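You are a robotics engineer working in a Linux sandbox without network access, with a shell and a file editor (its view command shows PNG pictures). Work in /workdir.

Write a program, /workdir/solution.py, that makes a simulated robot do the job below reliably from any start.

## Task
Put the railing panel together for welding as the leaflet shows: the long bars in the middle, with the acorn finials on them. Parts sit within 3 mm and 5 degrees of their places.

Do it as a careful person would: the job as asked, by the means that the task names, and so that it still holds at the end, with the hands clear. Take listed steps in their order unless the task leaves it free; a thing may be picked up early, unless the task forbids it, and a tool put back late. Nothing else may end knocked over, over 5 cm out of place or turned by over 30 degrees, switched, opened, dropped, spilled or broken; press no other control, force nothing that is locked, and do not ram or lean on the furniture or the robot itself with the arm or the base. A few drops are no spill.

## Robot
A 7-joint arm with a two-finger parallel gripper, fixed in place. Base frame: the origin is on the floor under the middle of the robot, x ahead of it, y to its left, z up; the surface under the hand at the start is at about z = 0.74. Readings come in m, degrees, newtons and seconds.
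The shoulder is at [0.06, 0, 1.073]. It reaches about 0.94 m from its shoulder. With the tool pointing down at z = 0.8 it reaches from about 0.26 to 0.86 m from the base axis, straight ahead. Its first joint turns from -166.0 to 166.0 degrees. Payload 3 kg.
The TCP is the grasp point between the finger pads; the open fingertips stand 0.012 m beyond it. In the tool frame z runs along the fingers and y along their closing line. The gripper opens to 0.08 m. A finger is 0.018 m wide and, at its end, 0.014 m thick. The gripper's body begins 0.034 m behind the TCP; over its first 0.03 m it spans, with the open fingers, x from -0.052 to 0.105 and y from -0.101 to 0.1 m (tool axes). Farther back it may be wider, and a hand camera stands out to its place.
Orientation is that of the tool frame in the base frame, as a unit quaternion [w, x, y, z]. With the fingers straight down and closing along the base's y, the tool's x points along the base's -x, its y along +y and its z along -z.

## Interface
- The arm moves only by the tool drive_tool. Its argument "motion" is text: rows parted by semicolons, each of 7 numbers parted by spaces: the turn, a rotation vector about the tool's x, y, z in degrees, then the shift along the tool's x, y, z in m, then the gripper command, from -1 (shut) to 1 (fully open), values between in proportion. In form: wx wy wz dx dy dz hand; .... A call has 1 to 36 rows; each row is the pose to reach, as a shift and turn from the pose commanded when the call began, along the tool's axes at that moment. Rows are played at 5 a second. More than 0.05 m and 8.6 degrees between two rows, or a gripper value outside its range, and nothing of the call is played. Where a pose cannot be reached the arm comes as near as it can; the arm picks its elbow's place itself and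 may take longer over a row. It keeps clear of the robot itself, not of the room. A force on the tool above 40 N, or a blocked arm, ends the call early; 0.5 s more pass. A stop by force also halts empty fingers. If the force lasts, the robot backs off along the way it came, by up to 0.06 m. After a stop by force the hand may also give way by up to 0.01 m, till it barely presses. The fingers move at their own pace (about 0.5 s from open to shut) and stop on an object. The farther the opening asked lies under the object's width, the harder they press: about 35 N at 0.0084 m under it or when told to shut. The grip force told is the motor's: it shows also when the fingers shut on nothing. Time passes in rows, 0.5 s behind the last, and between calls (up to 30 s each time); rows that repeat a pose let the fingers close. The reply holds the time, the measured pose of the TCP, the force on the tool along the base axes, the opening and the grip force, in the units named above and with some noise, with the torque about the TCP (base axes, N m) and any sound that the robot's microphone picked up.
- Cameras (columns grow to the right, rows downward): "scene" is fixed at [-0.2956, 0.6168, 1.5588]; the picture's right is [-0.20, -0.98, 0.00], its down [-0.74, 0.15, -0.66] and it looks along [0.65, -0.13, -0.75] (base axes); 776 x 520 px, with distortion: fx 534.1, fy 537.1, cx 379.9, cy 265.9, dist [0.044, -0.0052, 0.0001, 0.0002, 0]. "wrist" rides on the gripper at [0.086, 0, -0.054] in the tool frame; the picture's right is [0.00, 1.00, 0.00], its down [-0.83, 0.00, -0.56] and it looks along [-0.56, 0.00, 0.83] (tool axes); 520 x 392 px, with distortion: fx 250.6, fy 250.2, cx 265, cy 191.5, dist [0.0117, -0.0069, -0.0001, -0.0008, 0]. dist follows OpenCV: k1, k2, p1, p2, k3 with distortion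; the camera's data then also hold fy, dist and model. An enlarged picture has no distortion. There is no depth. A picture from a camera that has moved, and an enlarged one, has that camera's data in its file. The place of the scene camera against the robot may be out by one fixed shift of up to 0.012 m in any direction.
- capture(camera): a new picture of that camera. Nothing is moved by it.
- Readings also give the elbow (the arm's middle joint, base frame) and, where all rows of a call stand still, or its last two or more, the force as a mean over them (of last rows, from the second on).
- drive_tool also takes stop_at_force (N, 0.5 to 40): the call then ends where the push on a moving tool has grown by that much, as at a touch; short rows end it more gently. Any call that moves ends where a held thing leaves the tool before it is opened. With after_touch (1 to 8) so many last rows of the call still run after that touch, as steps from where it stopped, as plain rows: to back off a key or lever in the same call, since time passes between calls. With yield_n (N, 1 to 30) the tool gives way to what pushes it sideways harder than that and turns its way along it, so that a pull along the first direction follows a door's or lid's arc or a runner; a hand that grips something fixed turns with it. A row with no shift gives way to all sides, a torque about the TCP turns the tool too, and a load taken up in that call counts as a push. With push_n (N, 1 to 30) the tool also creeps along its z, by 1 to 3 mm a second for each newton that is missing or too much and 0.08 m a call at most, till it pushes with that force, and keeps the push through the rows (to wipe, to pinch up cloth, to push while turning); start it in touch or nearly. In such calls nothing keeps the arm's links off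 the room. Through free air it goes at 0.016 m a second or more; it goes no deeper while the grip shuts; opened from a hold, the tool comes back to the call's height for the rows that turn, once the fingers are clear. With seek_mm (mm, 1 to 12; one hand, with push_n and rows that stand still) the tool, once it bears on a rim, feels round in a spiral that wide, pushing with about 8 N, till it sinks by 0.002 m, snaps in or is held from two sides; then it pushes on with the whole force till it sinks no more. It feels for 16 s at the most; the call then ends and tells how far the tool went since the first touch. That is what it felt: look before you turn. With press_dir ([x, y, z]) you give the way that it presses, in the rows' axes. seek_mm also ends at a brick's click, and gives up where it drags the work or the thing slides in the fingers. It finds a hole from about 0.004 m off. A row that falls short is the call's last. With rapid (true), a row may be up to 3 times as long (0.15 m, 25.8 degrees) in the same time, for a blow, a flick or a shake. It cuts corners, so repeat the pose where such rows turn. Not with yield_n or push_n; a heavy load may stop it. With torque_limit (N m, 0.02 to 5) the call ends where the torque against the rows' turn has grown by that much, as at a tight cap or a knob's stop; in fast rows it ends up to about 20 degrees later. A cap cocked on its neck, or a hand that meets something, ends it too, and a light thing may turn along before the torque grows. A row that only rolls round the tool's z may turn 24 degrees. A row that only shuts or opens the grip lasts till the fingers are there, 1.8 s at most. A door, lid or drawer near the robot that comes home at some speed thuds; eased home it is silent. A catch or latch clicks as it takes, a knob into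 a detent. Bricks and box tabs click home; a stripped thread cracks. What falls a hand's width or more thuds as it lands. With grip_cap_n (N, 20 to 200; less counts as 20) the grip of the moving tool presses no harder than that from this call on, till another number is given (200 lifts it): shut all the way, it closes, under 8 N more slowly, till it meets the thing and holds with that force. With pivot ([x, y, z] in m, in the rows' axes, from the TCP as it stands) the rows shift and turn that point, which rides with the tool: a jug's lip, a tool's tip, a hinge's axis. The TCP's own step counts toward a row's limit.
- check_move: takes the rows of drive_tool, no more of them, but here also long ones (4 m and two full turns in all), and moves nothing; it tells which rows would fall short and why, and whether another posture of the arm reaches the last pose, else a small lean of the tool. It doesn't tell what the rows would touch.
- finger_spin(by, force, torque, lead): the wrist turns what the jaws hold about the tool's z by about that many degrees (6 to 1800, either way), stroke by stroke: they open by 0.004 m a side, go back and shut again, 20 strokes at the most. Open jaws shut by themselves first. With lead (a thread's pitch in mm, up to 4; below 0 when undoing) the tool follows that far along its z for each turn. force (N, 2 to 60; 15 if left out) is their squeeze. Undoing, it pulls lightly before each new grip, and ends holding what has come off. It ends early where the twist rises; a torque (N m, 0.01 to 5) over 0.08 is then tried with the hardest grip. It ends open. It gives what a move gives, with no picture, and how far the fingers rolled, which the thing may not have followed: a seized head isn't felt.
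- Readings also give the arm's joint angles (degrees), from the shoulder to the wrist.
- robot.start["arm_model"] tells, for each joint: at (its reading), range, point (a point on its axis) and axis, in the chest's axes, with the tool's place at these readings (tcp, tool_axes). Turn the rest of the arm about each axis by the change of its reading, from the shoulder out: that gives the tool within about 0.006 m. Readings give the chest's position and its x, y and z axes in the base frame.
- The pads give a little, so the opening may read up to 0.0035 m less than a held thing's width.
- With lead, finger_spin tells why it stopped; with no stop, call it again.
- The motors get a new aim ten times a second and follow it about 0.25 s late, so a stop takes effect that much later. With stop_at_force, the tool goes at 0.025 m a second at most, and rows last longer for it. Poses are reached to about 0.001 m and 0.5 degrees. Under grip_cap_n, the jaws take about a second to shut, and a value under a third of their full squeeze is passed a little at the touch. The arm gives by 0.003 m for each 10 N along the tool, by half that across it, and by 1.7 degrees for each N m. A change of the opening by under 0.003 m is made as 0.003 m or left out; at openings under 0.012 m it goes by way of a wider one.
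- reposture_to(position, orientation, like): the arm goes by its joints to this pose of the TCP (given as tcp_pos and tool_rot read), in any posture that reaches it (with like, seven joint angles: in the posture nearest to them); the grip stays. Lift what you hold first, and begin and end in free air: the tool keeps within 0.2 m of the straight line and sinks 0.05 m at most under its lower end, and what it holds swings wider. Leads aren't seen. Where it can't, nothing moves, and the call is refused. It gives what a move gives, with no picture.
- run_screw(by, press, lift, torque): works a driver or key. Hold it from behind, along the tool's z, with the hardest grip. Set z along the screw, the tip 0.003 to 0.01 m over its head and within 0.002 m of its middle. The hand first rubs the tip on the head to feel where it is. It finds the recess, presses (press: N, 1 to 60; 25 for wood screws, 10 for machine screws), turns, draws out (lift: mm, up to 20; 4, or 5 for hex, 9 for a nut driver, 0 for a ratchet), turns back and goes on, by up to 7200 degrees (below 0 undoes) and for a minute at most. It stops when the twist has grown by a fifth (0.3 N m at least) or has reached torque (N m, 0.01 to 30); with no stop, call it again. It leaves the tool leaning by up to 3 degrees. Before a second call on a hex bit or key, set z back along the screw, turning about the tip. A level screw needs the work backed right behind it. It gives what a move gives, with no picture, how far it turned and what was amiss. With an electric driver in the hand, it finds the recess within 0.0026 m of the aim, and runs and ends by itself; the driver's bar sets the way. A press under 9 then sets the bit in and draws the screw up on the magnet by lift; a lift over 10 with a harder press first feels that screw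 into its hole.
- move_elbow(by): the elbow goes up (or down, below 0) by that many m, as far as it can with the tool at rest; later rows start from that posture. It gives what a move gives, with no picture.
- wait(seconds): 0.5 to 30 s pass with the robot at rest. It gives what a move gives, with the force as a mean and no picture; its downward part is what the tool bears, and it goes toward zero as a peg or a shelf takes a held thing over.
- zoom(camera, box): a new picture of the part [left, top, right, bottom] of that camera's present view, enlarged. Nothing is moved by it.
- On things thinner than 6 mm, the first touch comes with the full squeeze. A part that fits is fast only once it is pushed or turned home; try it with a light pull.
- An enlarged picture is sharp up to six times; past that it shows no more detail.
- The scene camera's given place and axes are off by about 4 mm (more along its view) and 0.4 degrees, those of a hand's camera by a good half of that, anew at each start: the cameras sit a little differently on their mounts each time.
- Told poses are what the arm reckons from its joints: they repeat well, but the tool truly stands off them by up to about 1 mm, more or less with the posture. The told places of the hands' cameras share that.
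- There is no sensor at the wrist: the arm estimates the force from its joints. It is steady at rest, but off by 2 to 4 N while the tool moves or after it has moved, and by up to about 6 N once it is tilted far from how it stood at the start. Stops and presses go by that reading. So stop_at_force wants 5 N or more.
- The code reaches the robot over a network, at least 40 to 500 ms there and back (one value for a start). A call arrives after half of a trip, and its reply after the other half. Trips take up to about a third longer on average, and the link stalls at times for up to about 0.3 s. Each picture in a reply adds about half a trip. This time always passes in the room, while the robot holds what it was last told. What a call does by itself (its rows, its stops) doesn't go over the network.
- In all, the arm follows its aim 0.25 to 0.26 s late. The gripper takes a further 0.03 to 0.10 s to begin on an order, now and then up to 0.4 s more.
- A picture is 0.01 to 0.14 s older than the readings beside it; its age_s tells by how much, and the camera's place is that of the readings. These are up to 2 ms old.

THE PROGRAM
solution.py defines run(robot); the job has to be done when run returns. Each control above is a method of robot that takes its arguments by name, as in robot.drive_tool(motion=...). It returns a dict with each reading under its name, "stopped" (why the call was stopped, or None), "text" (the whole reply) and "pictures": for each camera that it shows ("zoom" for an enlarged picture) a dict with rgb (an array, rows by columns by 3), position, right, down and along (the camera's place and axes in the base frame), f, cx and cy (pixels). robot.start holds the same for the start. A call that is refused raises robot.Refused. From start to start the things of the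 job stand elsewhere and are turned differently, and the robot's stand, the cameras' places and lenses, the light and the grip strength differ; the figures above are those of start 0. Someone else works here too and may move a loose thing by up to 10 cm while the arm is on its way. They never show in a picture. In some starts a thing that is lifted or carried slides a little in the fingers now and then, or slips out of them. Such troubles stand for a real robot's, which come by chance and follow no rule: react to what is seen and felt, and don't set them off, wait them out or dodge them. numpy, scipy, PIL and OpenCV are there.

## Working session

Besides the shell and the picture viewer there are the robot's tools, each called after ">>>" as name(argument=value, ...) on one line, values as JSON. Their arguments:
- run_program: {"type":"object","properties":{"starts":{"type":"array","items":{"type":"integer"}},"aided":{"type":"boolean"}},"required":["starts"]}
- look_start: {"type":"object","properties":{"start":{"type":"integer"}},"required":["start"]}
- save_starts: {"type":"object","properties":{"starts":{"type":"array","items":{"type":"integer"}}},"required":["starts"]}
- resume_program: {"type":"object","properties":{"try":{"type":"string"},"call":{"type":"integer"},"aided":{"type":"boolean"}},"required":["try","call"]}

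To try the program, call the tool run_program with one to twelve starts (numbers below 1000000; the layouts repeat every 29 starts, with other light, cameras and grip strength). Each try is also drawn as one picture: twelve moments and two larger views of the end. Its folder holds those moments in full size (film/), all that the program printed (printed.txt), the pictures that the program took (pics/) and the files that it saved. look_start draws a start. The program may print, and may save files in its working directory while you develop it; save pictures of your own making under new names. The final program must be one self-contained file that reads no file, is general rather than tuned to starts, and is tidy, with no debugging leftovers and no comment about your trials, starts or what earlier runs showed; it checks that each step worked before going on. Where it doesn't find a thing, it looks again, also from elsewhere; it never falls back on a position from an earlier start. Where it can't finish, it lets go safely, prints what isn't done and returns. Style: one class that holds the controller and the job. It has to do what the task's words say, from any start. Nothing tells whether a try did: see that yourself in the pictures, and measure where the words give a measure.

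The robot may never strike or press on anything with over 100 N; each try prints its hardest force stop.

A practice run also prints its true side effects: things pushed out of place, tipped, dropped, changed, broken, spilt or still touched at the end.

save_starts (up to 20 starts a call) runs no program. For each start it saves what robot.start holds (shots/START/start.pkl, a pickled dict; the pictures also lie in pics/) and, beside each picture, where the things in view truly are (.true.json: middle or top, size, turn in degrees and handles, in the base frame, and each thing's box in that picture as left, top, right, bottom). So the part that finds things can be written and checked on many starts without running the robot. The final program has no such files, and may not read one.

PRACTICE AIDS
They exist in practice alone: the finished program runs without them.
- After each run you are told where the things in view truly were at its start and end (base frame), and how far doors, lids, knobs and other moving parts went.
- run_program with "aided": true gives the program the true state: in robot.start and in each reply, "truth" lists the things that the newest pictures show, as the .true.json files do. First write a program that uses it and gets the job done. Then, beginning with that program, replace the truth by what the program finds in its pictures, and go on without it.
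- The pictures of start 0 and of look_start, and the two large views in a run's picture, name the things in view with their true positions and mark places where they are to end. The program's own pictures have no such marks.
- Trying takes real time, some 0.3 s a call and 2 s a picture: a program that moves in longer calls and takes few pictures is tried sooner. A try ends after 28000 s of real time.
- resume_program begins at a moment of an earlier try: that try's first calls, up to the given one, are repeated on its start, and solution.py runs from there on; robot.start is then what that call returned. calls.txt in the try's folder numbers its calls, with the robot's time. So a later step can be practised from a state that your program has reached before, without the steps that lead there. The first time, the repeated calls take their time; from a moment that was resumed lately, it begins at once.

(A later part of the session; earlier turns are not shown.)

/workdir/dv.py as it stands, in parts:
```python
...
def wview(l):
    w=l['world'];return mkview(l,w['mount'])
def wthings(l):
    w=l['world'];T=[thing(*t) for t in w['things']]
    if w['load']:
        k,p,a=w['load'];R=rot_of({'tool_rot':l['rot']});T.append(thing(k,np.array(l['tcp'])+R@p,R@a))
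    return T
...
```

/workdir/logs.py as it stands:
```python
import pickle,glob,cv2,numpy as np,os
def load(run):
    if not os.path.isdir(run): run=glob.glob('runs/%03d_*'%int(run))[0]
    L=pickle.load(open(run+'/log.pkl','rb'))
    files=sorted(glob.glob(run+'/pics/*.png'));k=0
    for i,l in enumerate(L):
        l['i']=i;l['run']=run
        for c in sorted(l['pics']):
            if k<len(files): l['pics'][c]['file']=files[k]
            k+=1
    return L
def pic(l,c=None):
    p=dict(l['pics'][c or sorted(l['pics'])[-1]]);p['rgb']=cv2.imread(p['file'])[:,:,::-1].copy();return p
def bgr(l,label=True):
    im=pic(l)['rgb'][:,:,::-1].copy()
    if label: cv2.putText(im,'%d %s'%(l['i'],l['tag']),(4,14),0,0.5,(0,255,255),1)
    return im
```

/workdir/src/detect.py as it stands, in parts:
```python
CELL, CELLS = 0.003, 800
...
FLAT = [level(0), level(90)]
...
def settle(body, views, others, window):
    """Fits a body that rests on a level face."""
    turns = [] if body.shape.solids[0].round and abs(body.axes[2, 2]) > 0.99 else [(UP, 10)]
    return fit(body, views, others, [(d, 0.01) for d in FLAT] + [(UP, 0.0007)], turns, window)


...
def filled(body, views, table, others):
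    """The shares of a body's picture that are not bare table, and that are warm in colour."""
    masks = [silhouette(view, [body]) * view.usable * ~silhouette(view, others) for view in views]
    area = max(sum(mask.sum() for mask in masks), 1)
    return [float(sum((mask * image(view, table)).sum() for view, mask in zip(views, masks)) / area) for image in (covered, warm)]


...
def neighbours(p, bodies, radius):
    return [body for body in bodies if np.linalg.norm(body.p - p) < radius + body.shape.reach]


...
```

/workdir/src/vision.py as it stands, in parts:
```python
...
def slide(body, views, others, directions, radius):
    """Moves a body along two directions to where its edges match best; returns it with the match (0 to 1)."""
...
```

```bash
cd /workdir && cat src/vision.py
```

```text
def project(view, points):
    """Pixels and depths of points."""
    local = (points - view.eye) @ view.axes
    depth = np.maximum(local[..., 2], 1e-3)
    return view.centre + view.f * local[..., :2] / depth[..., None], depth


def pixel_motion(view, points, motion):
    """How far the pixels of points move when the points make a small motion."""
    return (project(view, points + 1e-4 * motion)[0] - project(view, points)[0]) / 1e-4


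def in_frame(view, pixels, border=2):
    height, width = view.rgb.shape[:2]
    return (pixels >= border).all(axis=-1) & (pixels[..., 0] < width - 1 - border) & (pixels[..., 1] < height - 1 - border)


def hidden(points, eye, body, margin):
    """Which points are hidden from the eye by a body."""
    rays = unit(eye - points)
    nearest = ((body.p - points) * rays).sum(axis=1)
    close = np.linalg.norm(points + rays * nearest[:, None] - body.p, axis=1) < body.shape.reach + margin + 0.001
    result = np.zeros(len(points), bool)
    if close.any():
        steps = nearest[close, None] + np.arange(-body.shape.reach, body.shape.reach, 0.002)
        ahead = (steps > 0.0005) & (steps < np.linalg.norm(eye - points[close], axis=1)[:, None])
        gaps = distance(body, points[close, None] + steps[..., None] * rays[close, None], hollow=True)
        result[close] = ((gaps < margin) & ahead).any(axis=1)
    return result


def outline(body, view, others=()):
    """Points on the visible edges of a body, and the picture's unit normals across them."""
    edges = body.shape.edges
    sight = (view.eye - body.p) @ body.axes - edges[:, :3]
    one, other = (edges[:, 6:9] * sight).sum(axis=1) > 0, (edges[:, 9:12] * sight).sum(axis=1) > 0
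    keep = (one != other) | ((edges[:, 12] > 0) & one)
    keep &= in_frame(view, project(view, body.p + edges[:, :3] @ body.axes.T)[0], -40)
    edges, sight = edges[keep], sight[keep]
    tangents = np.where(edges[:, 12:] > 0, edges[:, 3:6], unit(np.cross(edges[:, 6:9] + edges[:, 9:12], sight)))
    points, tangents = body.p + edges[:, :3] @ body.axes.T, tangents @ body.axes.T
    seen = ~hidden(points, view.eye, body, -0.0003)
    for cover in others:
        seen[seen] = ~hidden(points[seen], view.eye, cover, 0.0003)
    along = unit(pixel_motion(view, points[seen], tangents[seen]))
    return points[seen], np.column_stack([along[:, 1], -along[:, 0]])


def silhouette(view, bodies):
    """Mask of the pixels that bodies cover."""
    total = np.zeros(view.rgb.shape[:2], np.uint8)
    rim = np.array([level(a) for a in range(0, 360, 15)])
    signs = np.array(list(itertools.product((-1, 1), repeat=3)))

    def hull_mask(body, pieces):
        mask = np.zeros_like(total)
        for piece in pieces:
            pixels, depth = project(view, body.p + piece @ body.axes.T)
            if depth.max() > 0.01:
                hull = cv2.convexHull(np.clip(pixels * 16, -1e6, 1e6).astype(np.int32))
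                cv2.fillConvexPoly(mask, hull, 1, shift=4)
        return mask

    for body in bodies:
        for solid in body.shape.solids:
            if not solid.round:
                total |= hull_mask(body, [solid.centre + signs * solid.half])
                continue
            rings = [r * rim + z * UP for r, z in zip(solid.radii, solid.heights)]
            mask = hull_mask(body, [np.vstack(pair) for pair in zip(rings, rings[1:])])
            if solid.bore > 0.02:
                ends = [hull_mask(body, [solid.bore * rim + z * UP]) for z in solid.heights[[0, -1]]]
                mask &= 1 - (ends[0] & ends[1])
            total |= mask
    return total > 0


def sample(image, pixels):
    """Bilinear look-up at a two-dimensional array of pixels."""
    return cv2.remap(image, pixels.astype(np.float32), None, cv2.INTER_LINEAR, borderMode=cv2.BORDER_CONSTANT)


def smoothed(view, sigma):
    """The picture on a scale on which edges in light and shade weigh alike."""
    return cv2.GaussianBlur(np.sqrt(view.rgb.astype(np.float32) + 8), (0, 0), sigma)


def edge_field(view, sigma):
    """Per pixel, the doubled direction of its edge, of length near 1 on any clear edge."""
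    if sigma not in view.fields:
        image = smoothed(view, sigma)
        gx, gy = (cv2.Sobel(image, cv2.CV_32F, *d, scale=sigma / 8) for d in ((1, 0), (0, 1)))
        xx, yy, xy = (gx * gx).sum(axis=2), (gy * gy).sum(axis=2), (gx * gy).sum(axis=2)
        view.fields[sigma] = np.dstack([xx - yy, 2 * xy]) / (xx + yy + 0.2 ** 2)[..., None]
    return view.fields[sigma]


def slide(body, views, others, directions, radius):
    """Moves a body along two directions to where its edges match best; returns it with the match (0 to 1)."""
    sights = [(view, *outline(body, view, others)) for view in views]
    sights = [(view, points, normals) for view, points, normals in sights if len(points) >= 12]
    if not sights:
        return body, 0.0
    scales = [view.f / np.median(project(view, points)[1]) for view, points, _ in sights]
    step = max(radius / 12, 0.0005, 1 / max(scales))
    count = int(np.ceil(radius / step))
    grid = step * np.array([g for g in itertools.product(range(-count, count + 1), repeat=2) if np.hypot(*g) <= count + 0.5])
    match, seen = 0.0, 0.0
    for (view, points, normals), scale in zip(sights, scales):
        pick = np.linspace(0, len(points) - 1, min(len(points), 150)).astype(int)
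        points, (nx, ny) = points[pick], normals[pick].T
        moves = np.stack([pixel_motion(view, points, d) for d in directions])
        where = project(view, points)[0] + np.tensordot(grid, moves, 1)
        field = sample(edge_field(view, float(np.clip(2.0 ** np.round(np.log2(step * scale)), 1, 8))), where)
        usable = sample(view.usable, where)
        match = match + ((field[..., 0] * (nx * nx - ny * ny) + field[..., 1] * 2 * nx * ny) * usable).sum(axis=1)
        seen = seen + usable.sum(axis=1)
    match = match / np.maximum(seen, 60)
    best = match.argmax()
    return moved(body, body.p + grid[best] @ np.array(directions)), float(match[best])


def find_edges(view, points, normals, window):
    """For each outline point, the offset in pixels to the picture's nearest clear edge, its weight, and if it is in view.

    An edge is put where the light itself changes fastest, since blur moves it on any other scale."""
    if "light" not in view.fields:
        view.fields["even"] = smoothed(view, 0.9)
        view.fields["light"] = cv2.GaussianBlur((view.rgb.astype(np.float32) / 255) ** 2.2, (0, 0), 0.9)
    steps = np.arange(-np.ceil(window) - 2.5, np.ceil(window) + 2.6, 0.5)
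    line = project(view, points)[0][:, None] + steps[:, None] * normals[:, None]
    along = np.column_stack([-normals[:, 1], normals[:, 0]])[:, None]
    profiles = [np.mean([sample(view.fields[name], line + k * along) for k in (-1.5, 0, 1.5)], axis=0) for name in ("even", "light")]
    strength, change = (np.linalg.norm(colours[:, 2:] - colours[:, :-2], axis=2) for colours in profiles)
    left, middle, right, strength, steps = change[:, :-2], change[:, 1:-1], change[:, 2:], strength[:, 1:-1], steps[2:-2]
    clear = strength ** 2 / (strength ** 2 + 0.2 ** 2)
    merit = ((middle >= left) & (middle > right)) * clear * strength ** 0.25 * np.exp(-(steps / window) ** 2)
    row, best = np.arange(len(points)), merit.argmax(axis=1)
    a, b, c = left[row, best], middle[row, best], right[row, best]
    offsets = steps[best] + 0.25 * np.clip((c - a) / np.maximum(2 * b - a - c, 1e-9), -1, 1)
    usable = (sample(view.usable, line[:, [0, -1]]) > 0.99).all(axis=1)
    return offsets, clear[row, best] * (merit[row, best] > 0) * usable, usable


def edge_rows(body, view, others, window, motions):
    """Matches a body's outline to a picture: how each match answers to the motions, its offset and its weight.

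    Offsets are in units of an edge's usual error. A motion is a shift, a turn and the point that it turns about."""
    points, normals = outline(body, view, others)
    if len(points) < 12:
        return Record(slopes=np.zeros((0, len(motions))), offsets=np.zeros(0), weights=np.zeros(0), spans=np.zeros(0), due=0)
    scale = view.f / np.median(project(view, points)[1])
    tolerance = max(0.7, 0.0002 * scale)
    span = max(window * scale, 1.8 * tolerance)
    offsets, weights, usable = find_edges(view, points, normals, span)
    slopes = [(pixel_motion(view, points, v + np.cross(w, points - about)) * normals).sum(axis=1) for v, w, about in motions]
    return Record(slopes=np.column_stack(slopes) / tolerance, offsets=offsets / tolerance, weights=weights,
                  spans=np.full(len(points), span / tolerance), due=max(usable.sum(), 0.3 * len(points)))


def robust_step(rows, amounts):
    """The step that best meets the matches, where each amount is expected within 1 of zero; and the share that it meets."""
    slopes, offsets, weights, spans = (np.concatenate([getattr(r, name) for r in rows]) for name in ("slopes", "offsets", "weights", "spans"))
    step = np.zeros(len(amounts))
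    for narrowing in np.geomspace(1, 1 / 3, 6):
        trust = 0.2 * weights / (1 + ((offsets - slopes @ step) / np.maximum(spans * narrowing, 1)) ** 2) ** 2
        step = np.linalg.solve((slopes.T * trust) @ slopes + np.eye(len(step)), (slopes.T * trust) @ offsets - amounts)
    met = weights * (np.abs(offsets - slopes @ step) < 1.5)
    return step, float(met.sum() / max(sum(r.due for r in rows), 20))


def freedoms(shifts, turns):
    """Shift and turn vectors of (direction, spread) pairs; turns spread in degrees."""
    linear = [np.multiply(d, spread) for d, spread in shifts] + [np.zeros(3)] * len(turns)
    angular = [np.zeros(3)] * len(shifts) + [np.multiply(d, np.radians(spread)) for d, spread in turns]
    return np.array(linear), np.array(angular)


def fit(body, views, others, shifts, turns=(), window=0.002):
    """Fits a body to the edges in pictures by the given shifts and turns; returns it with the share of it that fits."""
    linear, angular = freedoms(shifts, turns)
    start, amounts, share = body, np.zeros(len(linear)), 0.0
    for narrowing in (1, 0.6, 0.35, 0.2) if views else ():
        motions = [(v, w, body.p) for v, w in zip(linear, angular)]
        step, share = robust_step([edge_rows(body, view, others, window * narrowing, motions) for view in views], amounts)
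        amounts += step
        body = moved(start, start.p + amounts @ linear, turn(amounts @ angular) @ start.axes)
    return body, share


def mount_view(view, mount):
    """Sets a view's camera from its told place and the error of its mounting: a shift and a turn in camera axes."""
    eye, axes = view.told
    view.eye, view.axes = eye + axes @ mount[:3], axes @ turn(mount[3:])


def wrist_view(picture, mount, p, axes, opening, held=()):
    """An enlarged wrist picture with its camera, the hand in it, and the pixels that the hand and its load leave usable."""
    told = (np.array(picture["position"]), np.column_stack([picture[name] for name in ("right", "down", "along")]))
    view = Record(rgb=picture["rgb"], told=told, f=picture["f"], centre=np.array([picture["cx"], picture["cy"]]), fields={})
    mount_view(view, mount)
    view.hand = thing("hand", p, axes, loose_shape([box(*span) for span in [*finger_boxes(opening, opening), PALM[0]]]))
    view.frame = np.pad(np.ones(np.subtract(view.rgb.shape[:2], 4), np.float32), 2)
    spread = 2 * int(1 + view.f / 125) + 1
    view.usable = view.frame * (1 - cv2.dilate(silhouette(view, [view.hand, *held]).astype(np.uint8), np.ones((spread, spread))))
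    return view


def calibrate(base, views):
    """Finds the camera's mounting error and the base's pose together from views in different attitudes."""
    linear, angular = freedoms([(level(0), 0.01), (level(90), 0.01), (UP, 0.0005)], [(UP, 3)])
    spread = np.array([0.002, 0.002, 0.003, 0.005, 0.005, 0.005])
    start, amounts = base, np.zeros(10 + 3 * len(views))
    for window in (0.005, 0.004, 0.003, 0.002, 0.001, 0.0006, 0.0004):
        rows = []
        for k, view in enumerate(views):
            mount_view(view, amounts[4:10] * spread)
            sway = np.kron(np.eye(len(views))[:, k:k + 1], 0.0004 * np.eye(3))
            view.eye = view.eye + amounts[10:] @ sway
            motions = [(v, w, base.p) for v, w in zip(linear, angular)]
            motions += [(-view.axes @ m[:3], -view.axes @ m[3:], view.eye) for m in np.diag(spread)]
            motions += [(-v, np.zeros(3), base.p) for v in sway]
            rows.append(edge_rows(base, view, (), window, motions))
        step, share = robust_step(rows, amounts)
        amounts += step
        base = moved(start, start.p + amounts[:4] @ linear, turn(amounts[:4] @ angular) @ start.axes)
    return amounts[4:10] * spread, base, share


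def tip_of(bar):
    """A standing bar with only the edges of its upper end."""
    edges = bar.shape.edges
    return thing(bar.kind, bar.p, bar.axes, Record(**{**vars(bar.shape), "edges": edges[edges[:, 2] > bar.shape.half[2] - 0.02]}))
```

```bash
cd /workdir && cat src/detect.py src/rec.py src/tail.py; cat tr.sh dv.py show.py
```

```text
CELL, CELLS = 0.003, 800
CORNER = SHOULDER[:2] - CELL * CELLS / 2
FLAT = [level(0), level(90)]
LEAFLET_LEAN = np.radians(27)
SEED_HEIGHT = 0.015


def blueness(view):
    if "blue" not in view.fields:
        rgb = cv2.GaussianBlur(view.rgb.astype(np.float32), (0, 0), 0.8) + 4
        view.fields["blue"] = np.log(rgb[..., 2] / rgb[..., 0])
    return view.fields["blue"]


def covered(view, table):
    """From 0 where the picture is as blue as the bare table around to 1 where it shows something else."""
    if "covered" not in view.fields:
        blue = blueness(view) - table.white
        coarse = blue[::4, ::4]
        weight = np.clip((coarse - 0.2) / 0.15, 0, 1) ** 2
        usual = (cv2.GaussianBlur(coarse * weight, (0, 0), 8) + 0.025) / (cv2.GaussianBlur(weight, (0, 0), 8) + 0.05)
        view.fields["covered"] = np.clip((0.78 - blue / cv2.resize(usual, blue.shape[::-1])) / 0.22, 0, 1)
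    return view.fields["covered"]


def warm(view, table):
    """1 where the picture shows wood or brass."""
    return (blueness(view) < table.white - 0.3).astype(np.float32)


def from_above(view, image, z):
    """A picture as it falls on the level plane at a height, on the plan's grid."""
    lens = np.array([[view.f, 0, view.centre[0]], [0, view.f, view.centre[1]], [0, 0, 1]])
    plane = view.axes.T @ np.column_stack([CELL * level(0), CELL * level(90), np.append(CORNER, z) - view.eye])
    flat = cv2.warpPerspective(image.astype(np.float32), lens @ plane, (CELLS, CELLS), flags=cv2.WARP_INVERSE_MAP | cv2.INTER_LINEAR)
    steps = np.arange(CELLS, dtype=np.float32)
    return flat * (plane[2, 0] * steps + plane[2, 1] * steps[:, None] + plane[2, 2] > 0.05)


def cell_place(index, z):
    """The place of a cell of the plan, given by its flat index."""
    return np.append(CORNER + CELL * np.array(divmod(index, CELLS))[::-1], z)


def find_table(views, z):
    """The light's colour on the white fingers, and for each cell of the plan how far inside the table's edge it lies."""
    fingers = [blueness(view)[(view.usable == 0) & (view.rgb.min(axis=2) > 100) & (view.rgb.max(axis=2) < 250)] for view in views]
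    table = Record(z=z, white=float(np.median(np.concatenate(fingers))))
    votes = sum(from_above(view, (0.5 - covered(view, table)) * view.usable, z) for view in views)
    labels = ndimage.label(cv2.morphologyEx((votes > 0.2).astype(np.uint8), cv2.MORPH_OPEN, np.ones((13, 13))))[0]
    sizes = np.bincount(labels.ravel())
    sizes[0] = 0
    hull = cv2.convexHull(cv2.findNonZero((sizes[labels] > 0.25 * sizes.max()).astype(np.uint8)))
    table.inset = CELL * cv2.distanceTransform(cv2.fillConvexPoly(np.zeros((CELLS, CELLS), np.uint8), hull, 1), cv2.DIST_L2, 5)
    return table


def find_leaflet(views, table):
    """Finds the leaning leaflet by its lower edge, and strikes the ground that it stands on from the table."""
    front = thing("front", UP * table.z, shape=loose_shape([box([-0.21, -0.03, 0], [0.21, 0.03, 0.1])]))
    field = plan(views, table, (), [covered(view, table) for view in views], table.z + 0.002)
    bare = cv2.morphologyEx((field < 0).astype(np.uint8), cv2.MORPH_OPEN, np.ones((5, 5)))
    field[CELL * cv2.distanceTransform(1 - bare, cv2.DIST_L2, 5) > 0.065] = 0
    front, match = match_footprint(field, front)
    if match < 0.45:
        return []
    axes = front.axes if front.axes[:, 1] @ (front.p - SHOULDER) > 0 else front.axes @ turn(UP * np.pi)
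    leaflet = thing("leaflet", front.p - 0.03 * axes[:, 1], axes @ turn([-LEAFLET_LEAN, 0, 0]))
    leaflet = slide(leaflet, views, (), FLAT, 0.03)[0]
    for window in (0.012, 0.004):
        leaflet = fit(leaflet, views, (), [(d, 0.02) for d in FLAT], [(UP, 5)], window)[0]
    rows, columns = CELL * np.indices((CELLS, CELLS))
    offsets = np.dstack([columns, rows]) + CORNER - leaflet.p[:2]
    along, behind = offsets @ leaflet.axes[:2, 0], offsets @ unit(leaflet.axes[:2, 2])
    table.inset = np.minimum(table.inset, np.maximum(np.maximum(np.abs(along) - 0.21, -behind), 0)).astype(np.float32)
    for view in views:
        view.fields.pop("table")
    return [leaflet]


def table_inset(table, points):
    """How far inside the table's edge points lie."""
    cells = np.clip(np.round((points[..., :2] - CORNER) / CELL).astype(int), 0, CELLS - 1)
    return table.inset[cells[..., 1], cells[..., 0]]


def telling(view, table, known):
    """The pixels that would show the bare table if there were nothing on it but the known things."""
    if "table" not in view.fields:
        rows, columns = np.indices(view.usable.shape)
        rays = np.dstack([columns - view.centre[0], rows - view.centre[1], np.full(rows.shape, view.f)]) @ view.axes.T
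        ground = view.eye + rays * ((table.z - view.eye[2]) / np.minimum(rays[..., 2:], -1e-3))
        view.fields["table"] = view.usable * (table_inset(table, ground) > 0.008)
    spread = 2 * int(1 + 0.002 * view.f / (view.eye[2] - table.z)) + 1
    return view.fields["table"] * (1 - cv2.dilate(silhouette(view, known).astype(np.uint8), np.ones((spread, spread))))


def plan(views, table, known, images, z):
    """What the pictures' images agree on at a height: up to 0.5 where they are all set, -0.5 where clear, 0 where unseen."""
    total, count = 0.0, 0.0
    for view, image in zip(views, images):
        weight = telling(view, table, known) * (3 - 2 * image)
        total, count = total + from_above(view, (image - 0.5) * weight, z), count + from_above(view, weight, z)
    return total / np.maximum(count, 1) * (table.inset > 0)


def match_footprint(field, body):
    """Where a body's footprint, turned any way about the vertical, best matches a plan; and how well (up to 1)."""
    count = int((body.shape.reach + 0.025) / CELL)
    rows, columns = CELL * np.mgrid[-count:count + 1, -count:count + 1]
    gap = np.min([distance(body, np.dstack([body.p[0] + columns, body.p[1] + rows, np.full(rows.shape, body.p[2] + z)]))
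                  for z in (0.003, 0.02)], axis=0)
    inside, around = gap < 0, (gap > 0.006) & (gap < 0.02)
    kernel = (inside / inside.sum() - around / around.sum()).astype(np.float32)
    left, top, width, height = cv2.boundingRect((field != 0).astype(np.uint8))
    best = (0.0, 0, 0)
    for heading in np.arange(0, 180, 3.0) if width else ():
        turned = cv2.warpAffine(kernel, cv2.getRotationMatrix2D((count, count), -heading, 1), kernel.shape)
        _, score, _, (column, row) = cv2.minMaxLoc(cv2.filter2D(field[top:top + height, left:left + width], -1, turned, borderType=cv2.BORDER_CONSTANT))
        best = max(best, (score, (top + row) * CELLS + left + column, heading))
    return moved(body, cell_place(best[1], body.p[2]), turn(UP * np.radians(best[2])) @ body.axes), best[0]


def best_views(views, p, count=3):
    """The views that show a place most nearly from above."""
    showing = [view for view in views if sample(view.usable, project(view, p)[0][None, None])[0, 0] > 0.5]
    return sorted(showing, key=lambda view: unit(p - view.eye)[2])[:count]


def settle(body, views, others, window):
    """Fits a body that rests on a level face."""
    turns = [] if body.shape.solids[0].round and abs(body.axes[2, 2]) > 0.99 else [(UP, 10)]
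    return fit(body, views, others, [(d, 0.01) for d in FLAT] + [(UP, 0.0007)], turns, window)


def lying(kind, z):
    """A round part as it lies on its side on a face at a height."""
    solid = SHAPES[kind].solids[0]
    heights = [(np.max(solid.radii * np.cos(t) - solid.heights * np.sin(t)), t) for t in np.radians(np.arange(-6, 6.1, 0.5))]
    height, tilt = min(heights)
    return thing(kind, UP * (z + height), turn([0, np.pi / 2 - tilt, 0]))


def standing(kind, z):
    return thing(kind, UP * (z + SHAPES[kind].half[2]))


def find_block(body, views, table, known, tone):
    """Finds a long thing of a tone that rests on the table as `body` does; a list of it, or an empty one."""
    images = [warm(view, table) if tone == "wood" else covered(view, table) * (1 - warm(view, table)) for view in views]
    body, match = match_footprint(plan(views, table, known, images, table.z + 0.01), body)
    if match < 0.5:
        return []
    near = best_views(views, body.p)
    body, share = settle(slide(body, near, known, FLAT, 0.012)[0], near, known, 0.006)
    return [body] if share > 0.4 and match + share > 1.15 else []


def filled(body, views, table, others):
    """The shares of a body's picture that are not bare table, and that are warm in colour."""
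    masks = [silhouette(view, [body]) * view.usable * ~silhouette(view, others) for view in views]
    area = max(sum(mask.sum() for mask in masks), 1)
    return [float(sum((mask * image(view, table)).sum() for view, mask in zip(views, masks)) / area) for image in (covered, warm)]


def rack_bars(rack, kind):
    """Bars of a kind as they would stand in each hole of a rack."""
    return [thing(kind, rack.p + x * rack.axes[:, 0] + (0.004 + SHAPES[kind].half[2]) * UP) for x in RACK_HOLES]


def bars_in(rack, views, table, known):
    """The bars that stand in a rack."""
    found = []
    for guesses in zip(rack_bars(rack, "long bar"), rack_bars(rack, "short bar")):
        tips = [slide(tip_of(bar), views, known, FLAT, 0.006) for bar in guesses]
        tip, match = max(tips, key=lambda pair: pair[1])
        bar = thing(tip.kind, tip.p)
        if match > 0.4 and slide(bar, views, known, FLAT, 0.002)[1] > 0.4 and filled(bar, views, table, known)[0] > 0.6:
            found.append(bar)
    return found


def neighbours(p, bodies, radius):
    return [body for body in bodies if np.linalg.norm(body.p - p) < radius + body.shape.reach]


def still_there(body, views, table, known):
    """Whether pictures show a thing where it was."""
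    near, others = best_views(views, body.p), [other for other in neighbours(body.p, known, 0.15) if other is not body]
    seen, share = settle(slide(body, near, others, FLAT, 0.004)[0], near, others, 0.002)
    return share > 0.5 and np.linalg.norm(seen.p - body.p) < 0.003 and filled(seen, near, table, others)[0] > 0.6


def clashes(body, others):
    """Whether a body would reach into one of the others."""
    skin = body.p + body.shape.skin[::4] @ body.axes.T
    return any(distance(other, skin, hollow=True).min() < -0.0025 for other in neighbours(body.p, others, body.shape.reach))


def identify(seed, views, table, known, kinds):
    """The part, standing, lying or leaning, that best explains the pictures near a place just over a face; and its merit."""
    others, ground = neighbours(seed, known, 0.15), seed - SEED_HEIGHT * UP

    def tried(body, heading):
        return slide(moved(body, body.p + ground, turn(UP * np.radians(heading)) @ body.axes), views, others, FLAT, 0.014)

    def rated(body, share):
        cover, warmth = filled(body, views, table, others)
        if (warmth > 0.4) != (body.shape.tone == "brass") or clashes(body, others):
            return body, 0.0
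        return body, (share + slide(body, views, others, FLAT, 0.0005)[1]) / 2 * min(cover / 0.75, 1)

    def best_of(pairs, count=1):
        return sorted(pairs, key=lambda pair: -pair[1])[:count]

    guesses = best_of([tried(standing(kind, 0), 0) for kind in kinds], 3)
    results = [rated(*settle(body, views, others, 0.003)) for body, _ in guesses]
    if best_of(results)[0][1] < 0.7:
        for kind in kinds:
            guesses += best_of([tried(lying(kind, 0), heading) for heading in range(0, 360 if "finial" in kind else 180, 15)], 2)
        results += [rated(*settle(body, views, others, 0.003)) for body, _ in best_of(guesses[len(results):], 4)]
    if best_of(results)[0][1] < 0.6 and best_of(guesses)[0][1] > 0.3:
        for body, _ in best_of(guesses, 3):
            for window in (0.006, 0.003):
                body, share = fit(body, views, others, [(d, 0.005) for d in np.eye(3)], [(d, 15) for d in np.eye(3)], window)
            results.append(rated(body, share - 0.15))
    return best_of(results)[0]


def ledges(bodies, spacing):
    """Places, about so far apart, just over the upper faces of blocks, where a fallen part could lie."""
    places = []
    for body in bodies:
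        for solid in body.shape.solids if body.kind in ("base", "rack", "tray", "rail") else ():
            counts = np.maximum(np.round(2 * solid.half[:2] / spacing), 1)
            for x, y in itertools.product(*((2 * np.arange(count) + 1) / count - 1 for count in counts)):
                places.append(body.p + body.axes @ (solid.centre + solid.half * [x, y, 1]) + SEED_HEIGHT * UP)
    return places


def taken(p, bodies):
    return any(distance(body, p) < 0.008 for body in bodies)


def strange_places(views, table, known):
    """Places where something stands on the table that no known thing explains, the clearest first."""
    field = plan(views, table, known, [covered(view, table) for view in views], table.z + SEED_HEIGHT)
    field = cv2.GaussianBlur(np.maximum(field, 0) * 2, (0, 0), 0.007 / CELL)
    peaks = np.flatnonzero((field > 0.2) & (field == cv2.dilate(field, np.ones((9, 9)))))
    places = [cell_place(index, table.z + SEED_HEIGHT) for index in peaks[np.argsort(-field.ravel()[peaks])]]
    return [p for p in places if radius_of(p) < 0.97 and not taken(p, known)]


# ---- development only ----
import pickle, time, traceback
class Recorder:
    def __init__(s, robot):
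        s._r = robot; s.start = robot.start; s.Refused = robot.Refused; s.log = []; s.last = robot.start; s.tag = ''; s.truth = {}
        s._keep('start', {}, robot.start)
    def _keep(s, name, k, r):
        pics = {c: {a: b for a, b in p.items() if a != 'rgb'} for c, p in r.get('pictures', {}).items()}
        for c, p in r.get('pictures', {}).items():
            pics[c]['file'] = 'p%03d_%s.png' % (len(s.log), c)
        if 'tcp_pos' in r: s.last = r
        s.log.append(dict(name=name, args=k, tag=s.tag, pics=pics, reply={a: b for a, b in r.items() if a != 'pictures'},
                          tcp=s.last['tcp_pos'], rot=s.last['tool_rot'], width=s.last['width']))
    def __getattr__(s, name):
        f = getattr(s._r, name)
        def call(**k):
            r = f(**k); s._keep(name, k, r); return r
        return call
    def save(s):
        pickle.dump(s.log, open('log.pkl', 'wb'))
def run(robot):
    robot=Recorder(robot)
    import io,contextlib
    buf=io.StringIO();G=globals();t0=time.time()
    np.set_printoptions(precision=1,suppress=True,linewidth=200)
    def desc(b): return '%s %s z%s h%.0f'%(b.kind,np.round(b.p*1e3,1),np.round(b.axes[:,2],2).tolist(),heading_of(b.axes[:,0]))
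    def note(*a): print('[%d %.0fs]'%(len(robot.log)-1,robot.last['time_s']),*a)
    G['note']=note
    def hook(owner,name,before=None,after=None):
        if owner and not hasattr(owner,name): return
        f=getattr(owner,name) if owner else G[name]
        def g(*a,**k):
            old=robot.tag
            if owner and name in TAGS: robot.tag=name
            c=before(*a,**k) if before else None
            try: r=f(*a,**k)
            finally: robot.tag=old
            if after: after(r,c,*a,**k)
            return r
        if owner: setattr(owner,name,g)
        else: G[name]=g
    TAGS=('sweep','calibrate','study','find_bars','pick','line_up','insert','set_down','misfit','recover','drag','straighten')
    P=PanelBuilder;S=Record(share=None,shares=[],merits=[])
    def keep(r,c,*a,**k): S.share=round(r[1],2);S.shares.append(S.share)
    hook(None,'fit',after=keep)
    hook(None,'identify',after=lambda r,c,*a:S.merits.append(round(r[1],2)))
    for n in ('sweep','find_bars','recover','insert'): hook(P,n)
    hook(P,'calibrate',after=lambda r,c,s:note('mount',s.mount*1e3,desc(s.base)))
    def surveyed(r,c,s):
        note('survey', 'cpu %.0f'%time.process_time(),'missing',{k:s.missing(k) for k in HOLDS if s.missing(k)},[b.kind for b in s.fixtures],desc(s.base))
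        print('     ','; '.join('%s%s %.0f %.0f'%(b.kind[:5],'' if (abs(b.axes[2,2])>.9)!=(b.kind=='ring') else '(toppled)',*b.p[:2]*1e3) for b in s.loose))
    hook(P,'survey',after=surveyed)
    hook(P,'study',before=lambda s,p,**k:(S.merits.clear(),list(s.loose+s.fixtures))[1],after=lambda r,c,s,p,**k:note('study',p*1e3,k or '',[desc(b) for b in s.loose+s.fixtures if not any(b is o for o in c)],S.merits))
    hook(P,'install',before=lambda s,p:note('=====',p.kind,round(p.centre[0],3)))
    hook(P,'pick',before=lambda s,m:(S.shares.clear(),note('pick',desc(m.part),'att',attitude(m.pick[1]),'grip',m.grip.p*1e3,'rel',attitude(m.release.axes),m.release.margin,round(m.release.rise,3))),after=lambda r,c,s,m:note('  gripped',s.width,S.shares))
    hook(P,'measure_load',before=lambda s,v:s.load,after=lambda r,c,s,v:note('  load',(s.load.p-c.p)*1e3,np.degrees(turn_vector(s.load.axes@c.axes.T)),round(r,2)))
    hook(P,'locate',before=lambda s,*a:(S.shares.clear(),s.base)[1],after=lambda r,c,s,p,v:note('  base',(s.base.p-c.p)*1e3,'%.2f'%wrap(heading_of(s.base.axes[:,0])-heading_of(c.axes[:,0])),'tips',(r.p-s.seat(p).p)*1e3,S.shares))
    hook(P,'line_up',after=lambda r,c,s,p:note('  release',attitude(r.axes),r.margin,round(r.rise,4)))
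    hook(P,'feel',after=lambda r,c,s,p,*a:note('  feel',r,(s.p-p)*1e3,robot.last['ft_force']))
    def fitted(r,c,s,p,*a):
        seat=s.seat(p);note('  misfit',p.kind,round(r,2),S.share,(s.seen.p-seat.p)@s.base.axes*1e3,np.degrees(turn_vector(s.seen.axes@seat.axes.T))@s.base.axes)
    hook(P,'misfit',after=fitted)
    hook(P,'set_down',before=lambda s,g:note('set down',desc(g.body)))
    def played(r,c,s,*a,**k):
        if not r and 'stop_at_force' not in k: note('  STOP',robot.last['stopped'],robot.last['joint angles'],robot.last['ft_force'])
    hook(P,'play',after=played)
    for n in ('drag','straighten'): hook(P,n,before=lambda s,*a,n=n:note(n))
    def looked(r,c,s,*a,**k): robot.log[-1]['world']=dict(mount=s.mount,things=[(b.kind,b.p,b.axes) for b in s.obstacles()],load=s.load and (s.load.kind,s.load.p,s.load.axes),floor=s.floor,white=s.table and s.table.white)
    hook(P,'look',after=looked)
    with contextlib.redirect_stdout(buf):
        try: (G.get('job') or (lambda r:PanelBuilder(r).build()))(robot)
        except Exception: traceback.print_exc(file=buf)
        note('end real %.0f cpu %.0f'%(time.time()-t0,time.process_time()))
    open('out.txt','w').write(buf.getvalue()); robot.save()
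    print('\n'.join(l for l in buf.getvalue().split('\n') if l.startswith(('Setback','Not done','misfit')) or 'Error' in l)[-600:])
#!/bin/bash
# tr.sh run from to : trace lines between call numbers
awk -v a=${2:-0} -v b=${3:-99999} '{ if (match($0,/^\[[0-9]+/)) n=substr($0,2,RLENGTH-1)+0; if (n>=a && n<=b) print }' runs/$1/out.txt | sed -E 's/ +/ /g; s/\[ /[/g; s/ z\[0.0, 0.0, 1.0\] h0//g' | cut -c1-${W:-230}
from vt import *
def wview(l):
    w=l['world'];return mkview(l,w['mount'])
def wthings(l):
    w=l['world'];T=[thing(*t) for t in w['things']]
    if w['load']:
        k,p,a=w['load'];R=rot_of({'tool_rot':l['rot']});T.append(thing(k,np.array(l['tcp'])+R@p,R@a))
    return T
def shot(l,k=1,over=True):
    v=wview(l);T=wthings(l)
    im=draw(v,[t for t in T if np.linalg.norm(t.p-v.eye)<0.6] if over else [],T,k=k) if over else cv2.resize(v.rgb[:,:,::-1],None,fx=k,fy=k,interpolation=cv2.INTER_CUBIC)
    cv2.putText(im,'%d %s'%(l['i'],l['tag']),(4,14),0,0.5,(0,255,255),1);return im
if __name__=='__main__':
    ims=[]
    for a in sys.argv[3:]:
        run,ids=a.split(':');L=load('runs/'+run)
        for i in ids.split(','):
            over=not i.endswith('r');i=int(i.rstrip('r'))
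            while L[i]['name']!='zoom': i-=1
            ims.append(shot(L[i],1,over))
    mont(ims,'v/'+sys.argv[1],int(sys.argv[2]),520)
import sys; from logs import *
L=load(sys.argv[1])
for i in range(int(sys.argv[2]),int(sys.argv[3])+1):
    l=L[i];r=l['reply'];a=dict(l['args']);m=a.pop('motion',None)
    if l['name']=='zoom': print(i,'zoom',a['box']);continue
    rows=m.split(';') if m else []
    print(i,l['name'],l['tag'],a,len(rows),rows[-1] if rows else '','\n    ',r.get('time_s'),r.get('tcp_pos'),r.get('ft_force'),r.get('width'),r.get('stopped'))
```

```bash
cd /workdir && grep -n -B2 "not where it was" runs/009_start*/out.txt | sed -E 's/ +/ /g' | cut -c1-220 | head -60; ls runs | tail -8; nproc
```

```text
runs/009_start1/out.txt-186-[551 1339s] ===== rail 0.0
runs/009_start1/out.txt-187-[551 1339s] pick rail [390.4 594.3 749.1] z[0.0, 0.0, 1.0] h151 att [-29.1 0. -0. ] grip [ 0. 0. 10.] rel [ 1.1 0. -0. ] 0.003 0.005
runs/009_start1/out.txt:188:Setback: the rail is not where it was.
--
runs/009_start1/out.txt-194-[579 1400s] ===== rail 0.0
runs/009_start1/out.txt-195-[579 1400s] pick rail [395.2 603.6 749.4] z[0.0, 0.0, 1.0] h146 att [-33.8 0. -0. ] grip [ 0. 0. 10.] rel [ 0.4 0. -0. ] 0.003 0.005
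runs/009_start1/out.txt:196:Setback: the rail is not where it was.
--
runs/009_start2/out.txt-85-[235 393s] ===== sleeve 0.099
runs/009_start2/out.txt-86-[235 393s] pick sleeve [409.3 637. 752.5] z[0.0, 0.0, 1.0] h0 att [15. 0. -0.] grip [0. 0. 4.] rel [17.5 0. -0. ] 0.012 0.085
runs/009_start2/out.txt:87:Setback: the sleeve is not where it was.
--
runs/009_start2/out.txt-91-[259 439s] ===== sleeve 0.099
runs/009_start2/out.txt-92-[259 439s] pick sleeve [409.3 637. 752.5] z[0.0, 0.0, 1.0] h0 att [15. 0. -0.] grip [0. 0. 4.] rel [17.7 0. -0. ] 0.012 0.085
runs/009_start2/out.txt:93:Setback: the sleeve is not where it was.
--
runs/009_start2/out.txt-98-[286 490s] ===== sleeve 0.099
runs/009_start2/out.txt-99-[286 490s] pick sleeve [409.3 637. 752.5] z[0.0, 0.0, 1.0] h0 att [15. 0. -0.] grip [0. 0. 4.] rel [17.8 0. -0. ] 0.012 0.085
runs/009_start2/out.txt:100:Setback: the sleeve is not where it was.
--
runs/009_start2/out.txt-104-[311 540s] ===== sleeve 0.099
runs/009_start2/out.txt-105-[311 540s] pick sleeve [409.3 637. 752.5] z[0.0, 0.0, 1.0] h0 att [15. 0. -0.] grip [0. 0. 4.] rel [17.6 0. -0. ] 0.012 0.085
runs/009_start2/out.txt:106:Setback: the sleeve is not where it was.
--
runs/009_start2/out.txt-109-[332 575s] ===== sleeve 0.099
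runs/009_start2/out.txt-110-[332 575s] pick sleeve [409.3 637. 752.5] z[0.0, 0.0, 1.0] h0 att [15. 0. -0.] grip [0. 0. 4.] rel [17.8 0. -0. ] 0.012 0.085
runs/009_start2/out.txt:111:Setback: the sleeve is not where it was.
--
runs/009_start2/out.txt-115-[356 630s] ===== sleeve 0.099
runs/009_start2/out.txt-116-[356 630s] pick sleeve [409.3 637. 752.5] z[0.0, 0.0, 1.0] h0 att [15. 0. -0.] grip [0. 0. 4.] rel [17.6 0. -0. ] 0.012 0.085
runs/009_start2/out.txt:117:Setback: the sleeve is not where it was.
--
runs/009_start3/out.txt-161-[400 799s] ===== acorn finial 0.033
runs/009_start3/out.txt-162-[400 799s] pick acorn finial [440.8 518.7 765.1] z[0.0, 0.0, 1.0] h0 att [240. 15. -0.] grip [-0.8 -0. -3.6] rel [254.2 15. -0. ] 0.012 0
runs/009_start3/out.txt:163:Setback: the acorn finial is not where it was.
--
runs/009_start3/out.txt-167-[424 852s] ===== acorn finial 0.033
runs/009_start3/out.txt-168-[424 852s] pick acorn finial [440.8 518.7 765.1] z[0.0, 0.0, 1.0] h0 att [240. 15. -0.] grip [-0.8 -0. -3.6] rel [255.4 15. -0. ] 0.012 0
runs/009_start3/out.txt:169:Setback: the acorn finial is not where it was.
--
runs/009_start3/out.txt-174-[458 924s] ===== acorn finial 0.033
runs/009_start3/out.txt-175-[458 924s] pick acorn finial [440.8 518.7 765.1] z[0.0, 0.0, 1.0] h0 att [240. 15. -0.] grip [-0.8 -0. -3.6] rel [255.4 15. -0. ] 0.012 0
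runs/009_start3/out.txt:176:Setback: the acorn finial is not where it was.
--
runs/009_start3/out.txt-180-[479 974s] ===== acorn finial 0.033
runs/009_start3/out.txt-181-[479 974s] pick acorn finial [440.8 518.7 765.1] z[0.0, 0.0, 1.0] h0 att [240. 15. -0.] grip [-0.8 -0. -3.6] rel [255.4 15. -0. ] 0.012 0
runs/009_start3/out.txt:182:Setback: the acorn finial is not where it was.
--
runs/009_start3/out.txt-186-[503 1030s] ===== acorn finial 0.033
runs/009_start3/out.txt-187-[503 1030s] pick acorn finial [440.8 518.7 765.1] z[0.0, 0.0, 1.0] h0 att [240. 15. -0.] grip [-0.8 -0. -3.6] rel [255.3 15. -0. ] 0.012 0
runs/009_start3/out.txt:188:Setback: the acorn finial is not where it was.
--
runs/009_start4/out.txt-161-[414 820s] ===== acorn finial 0.033
runs/009_start4/out.txt-162-[414 820s] pick acorn finial [581.9 536.6 766.2] z[0.0, 0.0, 1.0] h0 att [210. 0. -0.] grip [-0. -0. -6.5] rel [172.1 0. -0. ] 0.012 0
runs/009_start4/out.txt:163:Setback: the acorn finial is not where it was.
008_start1
008_start3
009_start0
009_start1
009_start2
009_start3
009_start4
009_start5
2
```

```bash
cd /workdir && python show.py runs/009_start2 236 243 | cut -c1-200; python show.py runs/009_start3 401 407 | cut -c1-200;  python show.py runs/009_start1 552 558 | cut -c1-200; cat vt.py | head -60
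```

```text
236 drive_tool pick {} 14  8.14040 -20.93799 -41.95093 -0.23817 -0.20242 0.03051 0.02500 
     396.9 [0.4088, 0.637, 0.843] [0.1, 3.3, 0.9] 0.0398 None
237 move_elbow pick {'by': 0.2} 0  
     398.0 [0.4092, 0.6368, 0.8434] [1.0, 3.1, -0.6] 0.0398 None
238 drive_tool pick {} 2  -0.00747 0.05678 -0.01701 0.00014 0.00003 0.01168 0.02500 
     399.0 [0.4091, 0.637, 0.8318] [2.6, 1.3, 0.4] 0.0398 None
239 zoom [0, 0, 520, 392]
240 drive_tool pick {} 5  -0.03587 0.05305 -0.04541 0.00106 0.00021 0.04757 0.02500 
     400.8 [0.4101, 0.637, 0.7837] [1.5, 2.1, -1.3] 0.0398 None
241 zoom [0, 0, 520, 392]
242 drive_tool recover {} 1 0.00000 0.00000 0.00000 0.00000 0.00000 0.00000 0.39500 
     401.7 [0.4106, 0.6368, 0.7837] [1.1, 2.4, -2.2] 0.0559 None
243 drive_tool recover {} 4  0.00000 0.00000 0.00000 -0.00003 -0.00002 -0.03000 0.39500 
     403.1 [0.4102, 0.6369, 0.8135] [0.5, 3.7, -1.2] 0.0559 None
401 drive_tool pick {} 12  4.99014 -6.91379 -15.05751 -0.05684 0.23747 0.18558 0.00000 
     803.8 [0.4402, 0.5191, 0.8844] [-0.3, 1.7, -0.7] 0.0399 None
402 drive_tool pick {} 3  -0.00067 -0.05968 0.08026 -0.01257 -0.00020 0.04604 0.00000 
     805.2 [0.4402, 0.5193, 0.8364] [-1.2, 2.4, 0.8] 0.0399 None
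403 zoom [0, 0, 520, 392]
404 drive_tool recover {} 1 0.00000 0.00000 0.00000 0.00000 0.00000 0.00000 0.39750 
     806.8 [0.4403, 0.5192, 0.8365] [-1.3, 2.4, 0.5] 0.0558 None
405 drive_tool recover {} 4  0.00000 0.00000 0.00000 0.00779 0.00001 -0.02897 0.39750 
     808.3 [0.4403, 0.5189, 0.8663] [-1.5, 2.5, 0.3] 0.0558 None
406 drive_tool sweep {} 19  24.69443 5.83183 -73.50396 0.04884 -0.07150 -0.19792 0.39750 
     812.9 [0.5051, 0.4868, 1.0712] [-0.7, 0.9, 0.0] 0.0558 None
407 zoom [0, 0, 520, 392]
552 drive_tool pick {} 4  -0.06650 -0.54773 0.10332 -0.00413 0.00050 -0.01978 0.15000 
     1341.0 [0.3912, 0.5946, 0.8338] [0.3, -1.2, -0.6] 0.0456 None
553 zoom [0, 0, 520, 392]
554 drive_tool recover {} 1 0.00000 0.00000 0.00000 0.00000 0.00000 0.00000 0.54000 
     1342.7 [0.391, 0.5945, 0.8339] [0.6, -1.4, -0.2] 0.0616 None
555 drive_tool recover {} 4  0.00000 0.00000 0.00000 0.00001 -0.00003 -0.03000 0.54000 
     1344.3 [0.391, 0.5942, 0.8642] [0.5, -1.2, -1.2] 0.0616 None
556 drive_tool sweep {} 15  -5.01806 21.62336 25.56011 0.21942 0.23017 -0.20770 0.54000 
     1348.1 [0.4696, 0.2868, 1.0719] [0.2, 1.1, -0.4] 0.0616 None
557 zoom [0, 0, 520, 392]
558 drive_tool sweep {} 10  -8.22583 -0.00991 20.42987 0.17376 0.03649 0.07030 0.54000 
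     1351.4 [0.5473, 0.1115, 1.0718] [-0.1, -0.3, -0.2] 0.0616 None
import sys
for f in ('geo','shapes','body','vision','detect','plan'): exec(open(f'/workdir/src/{f}.py').read())
from logs import *; from mont import mont
from lib0 import rot_of
NAMES={'railing base':'base','short round bar':'short bar','long round bar':'long bar','spacer sleeve':'sleeve','ball finial':'ball finial','acorn finial':'acorn finial','drilled rail':'rail','tube ring':'ring'}
def from_truth(t):
    k=NAMES[t['name']];p=np.array(t['centre']);R=turn(UP*np.radians(t['yaw']))
    if k=='ring': R=R@turn([np.pi/2,0,0])
    if k=='base': p[2]=0.74
    if k in('sleeve','ball finial','acorn finial','rail') and p[2]<0.77: p[2]=0.74+SHAPES[k].half[2]
    return thing(k,p,R)
def mkview(l,cal=np.zeros(6)):
    return wrist_view(pic(l),cal,np.array(l['tcp']),rot_of({'tool_rot':l['rot']}),l['width'])
def draw(v,bodies,others=(),k=2,im=None,col=(0,255,0)):
    if im is None:
        im=v.rgb[:,:,::-1].copy();im[v.usable<.5]=im[v.usable<.5]*[1,1,.6];im=cv2.resize(im,None,fx=k,fy=k,interpolation=cv2.INTER_CUBIC)
    for b in bodies:
        P,N=outline(b,v,[o for o in others if o is not b])
        for u in project(v,P)[0]:
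            if abs(u).max()<3000: cv2.circle(im,tuple(((u+.5)*k*16-8).astype(int)),14,col,-1,cv2.LINE_AA,4)
    return im
X_,Y_=np.eye(3)[:2]
import pickle,time
np.set_printoptions(precision=2,suppress=True,linewidth=180)
CAL=pickle.load(open('/workdir/cal.pkl','rb'))
def survey_views(st,tags=('survey',),cal=True):
    L=load(f'runs/007_start{st}')
    T={}
    for l in L:
        for t in l['reply'].get('truth',[]): T[(t['name'],tuple(np.round(t['centre'],2)))]=t
    return [mkview(l,CAL[st][0] if cal else np.zeros(6)) for l in L if l['pics'] and l['tag'] in tags],[from_truth(t) for t in T.values()]
def onplane(v,u,z):
    d=v.axes@[*((np.array(u)-v.centre)/v.f),1];return v.eye+d*(z-v.eye[2])/d[2]
```

```bash
cd /workdir && python dv.py a.png 3 009_start2:239,241 009_start3:403 009_start4:417 009_start1:553,553r; tail -5 runs/009_start4/out.txt | cut -c1-200
```

```text
[470 937s]   base [-0.2 -0.2 -0.2] 0.05 tips [ 1.2 -0.1  0. ] [0.85, 0.7]
[470 937s]   release [172.2   1.6  -0.1] 0.012 0
[472 943s]   feel False [0.7 0.7 3.5] [0.5, 1.7, 1.8]
[478 952s]   misfit acorn finial 0.61 0.83 [-0.5 -1.3  1.2] [ 0.  -0.3 -0. ]
[479 956s] end real 1112 cpu 77
```

View /workdir/v/a.png

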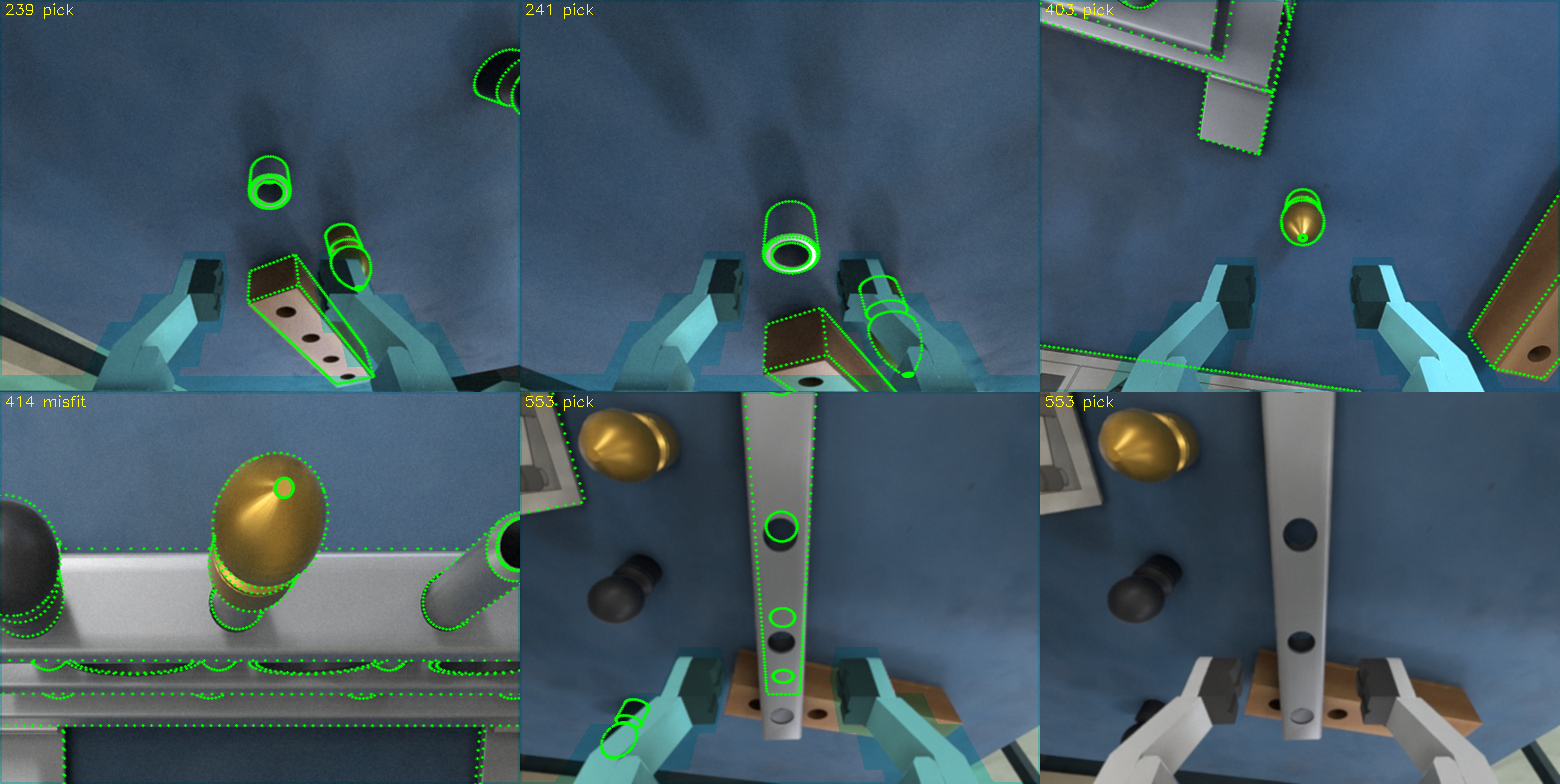

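```bash
cd /workdir && cat > t14.py <<'E'
from dv import *
def table_for(l):
    w=l['world'];return Record(z=w['floor'],white=w['white'],inset=np.ones((CELLS,CELLS),np.float32))
for run,ids,kind in (('009_start2',(239,241),'sleeve'),('009_start3',(403,),'acorn finial'),('009_start4',(417,418,419),'acorn finial')):
    L=load('runs/'+run)
    for i in ids:
        l=L[i]
        if l['name']!='zoom': continue
        v=wview(l);T=wthings(l);tb=table_for(l)
        part=min([t for t in T if t.kind==kind],key=lambda t:np.linalg.norm((t.p-l['tcp'])[:2]))
        near=neighbours(part.p,[t for t in T if t is not part],0.15)
        s,m=slide(part,[v],near,FLAT,0.012)
        seen,share=settle(s,[v],near,0.003)
        print(run,i,(s.p-part.p)*1e3,round(m,2),(seen.p-part.p)*1e3,round(share,2),filled(seen,[v],tb,near),settle(part,[v],near,0.003)[1])
E
python t14.py
```

```text
009_start2 239 [1. 0. 0.] 0.82 [0.97 0.08 0.05] 0.78 [0.6247418522834778, 0.0] 0.7888132986710898
009_start2 241 [1. 0. 0.] 0.8 [ 0.86 -0.01  0.17] 0.61 [0.5573940277099609, 0.0] 0.6122687745489468
009_start3 403 [-3. -4.  0.] 0.62 [-3.39 -2.59  0.03] 0.36 [0.8682584762573242, 0.7503957748413086] 0.8621719544192394
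009_start4 418 [-4. -3.  0.] 0.64 [-4.07 -1.46 -0.17] 0.39 [0.8956201672554016, 0.7829365134239197] 0.7783218730579723
```

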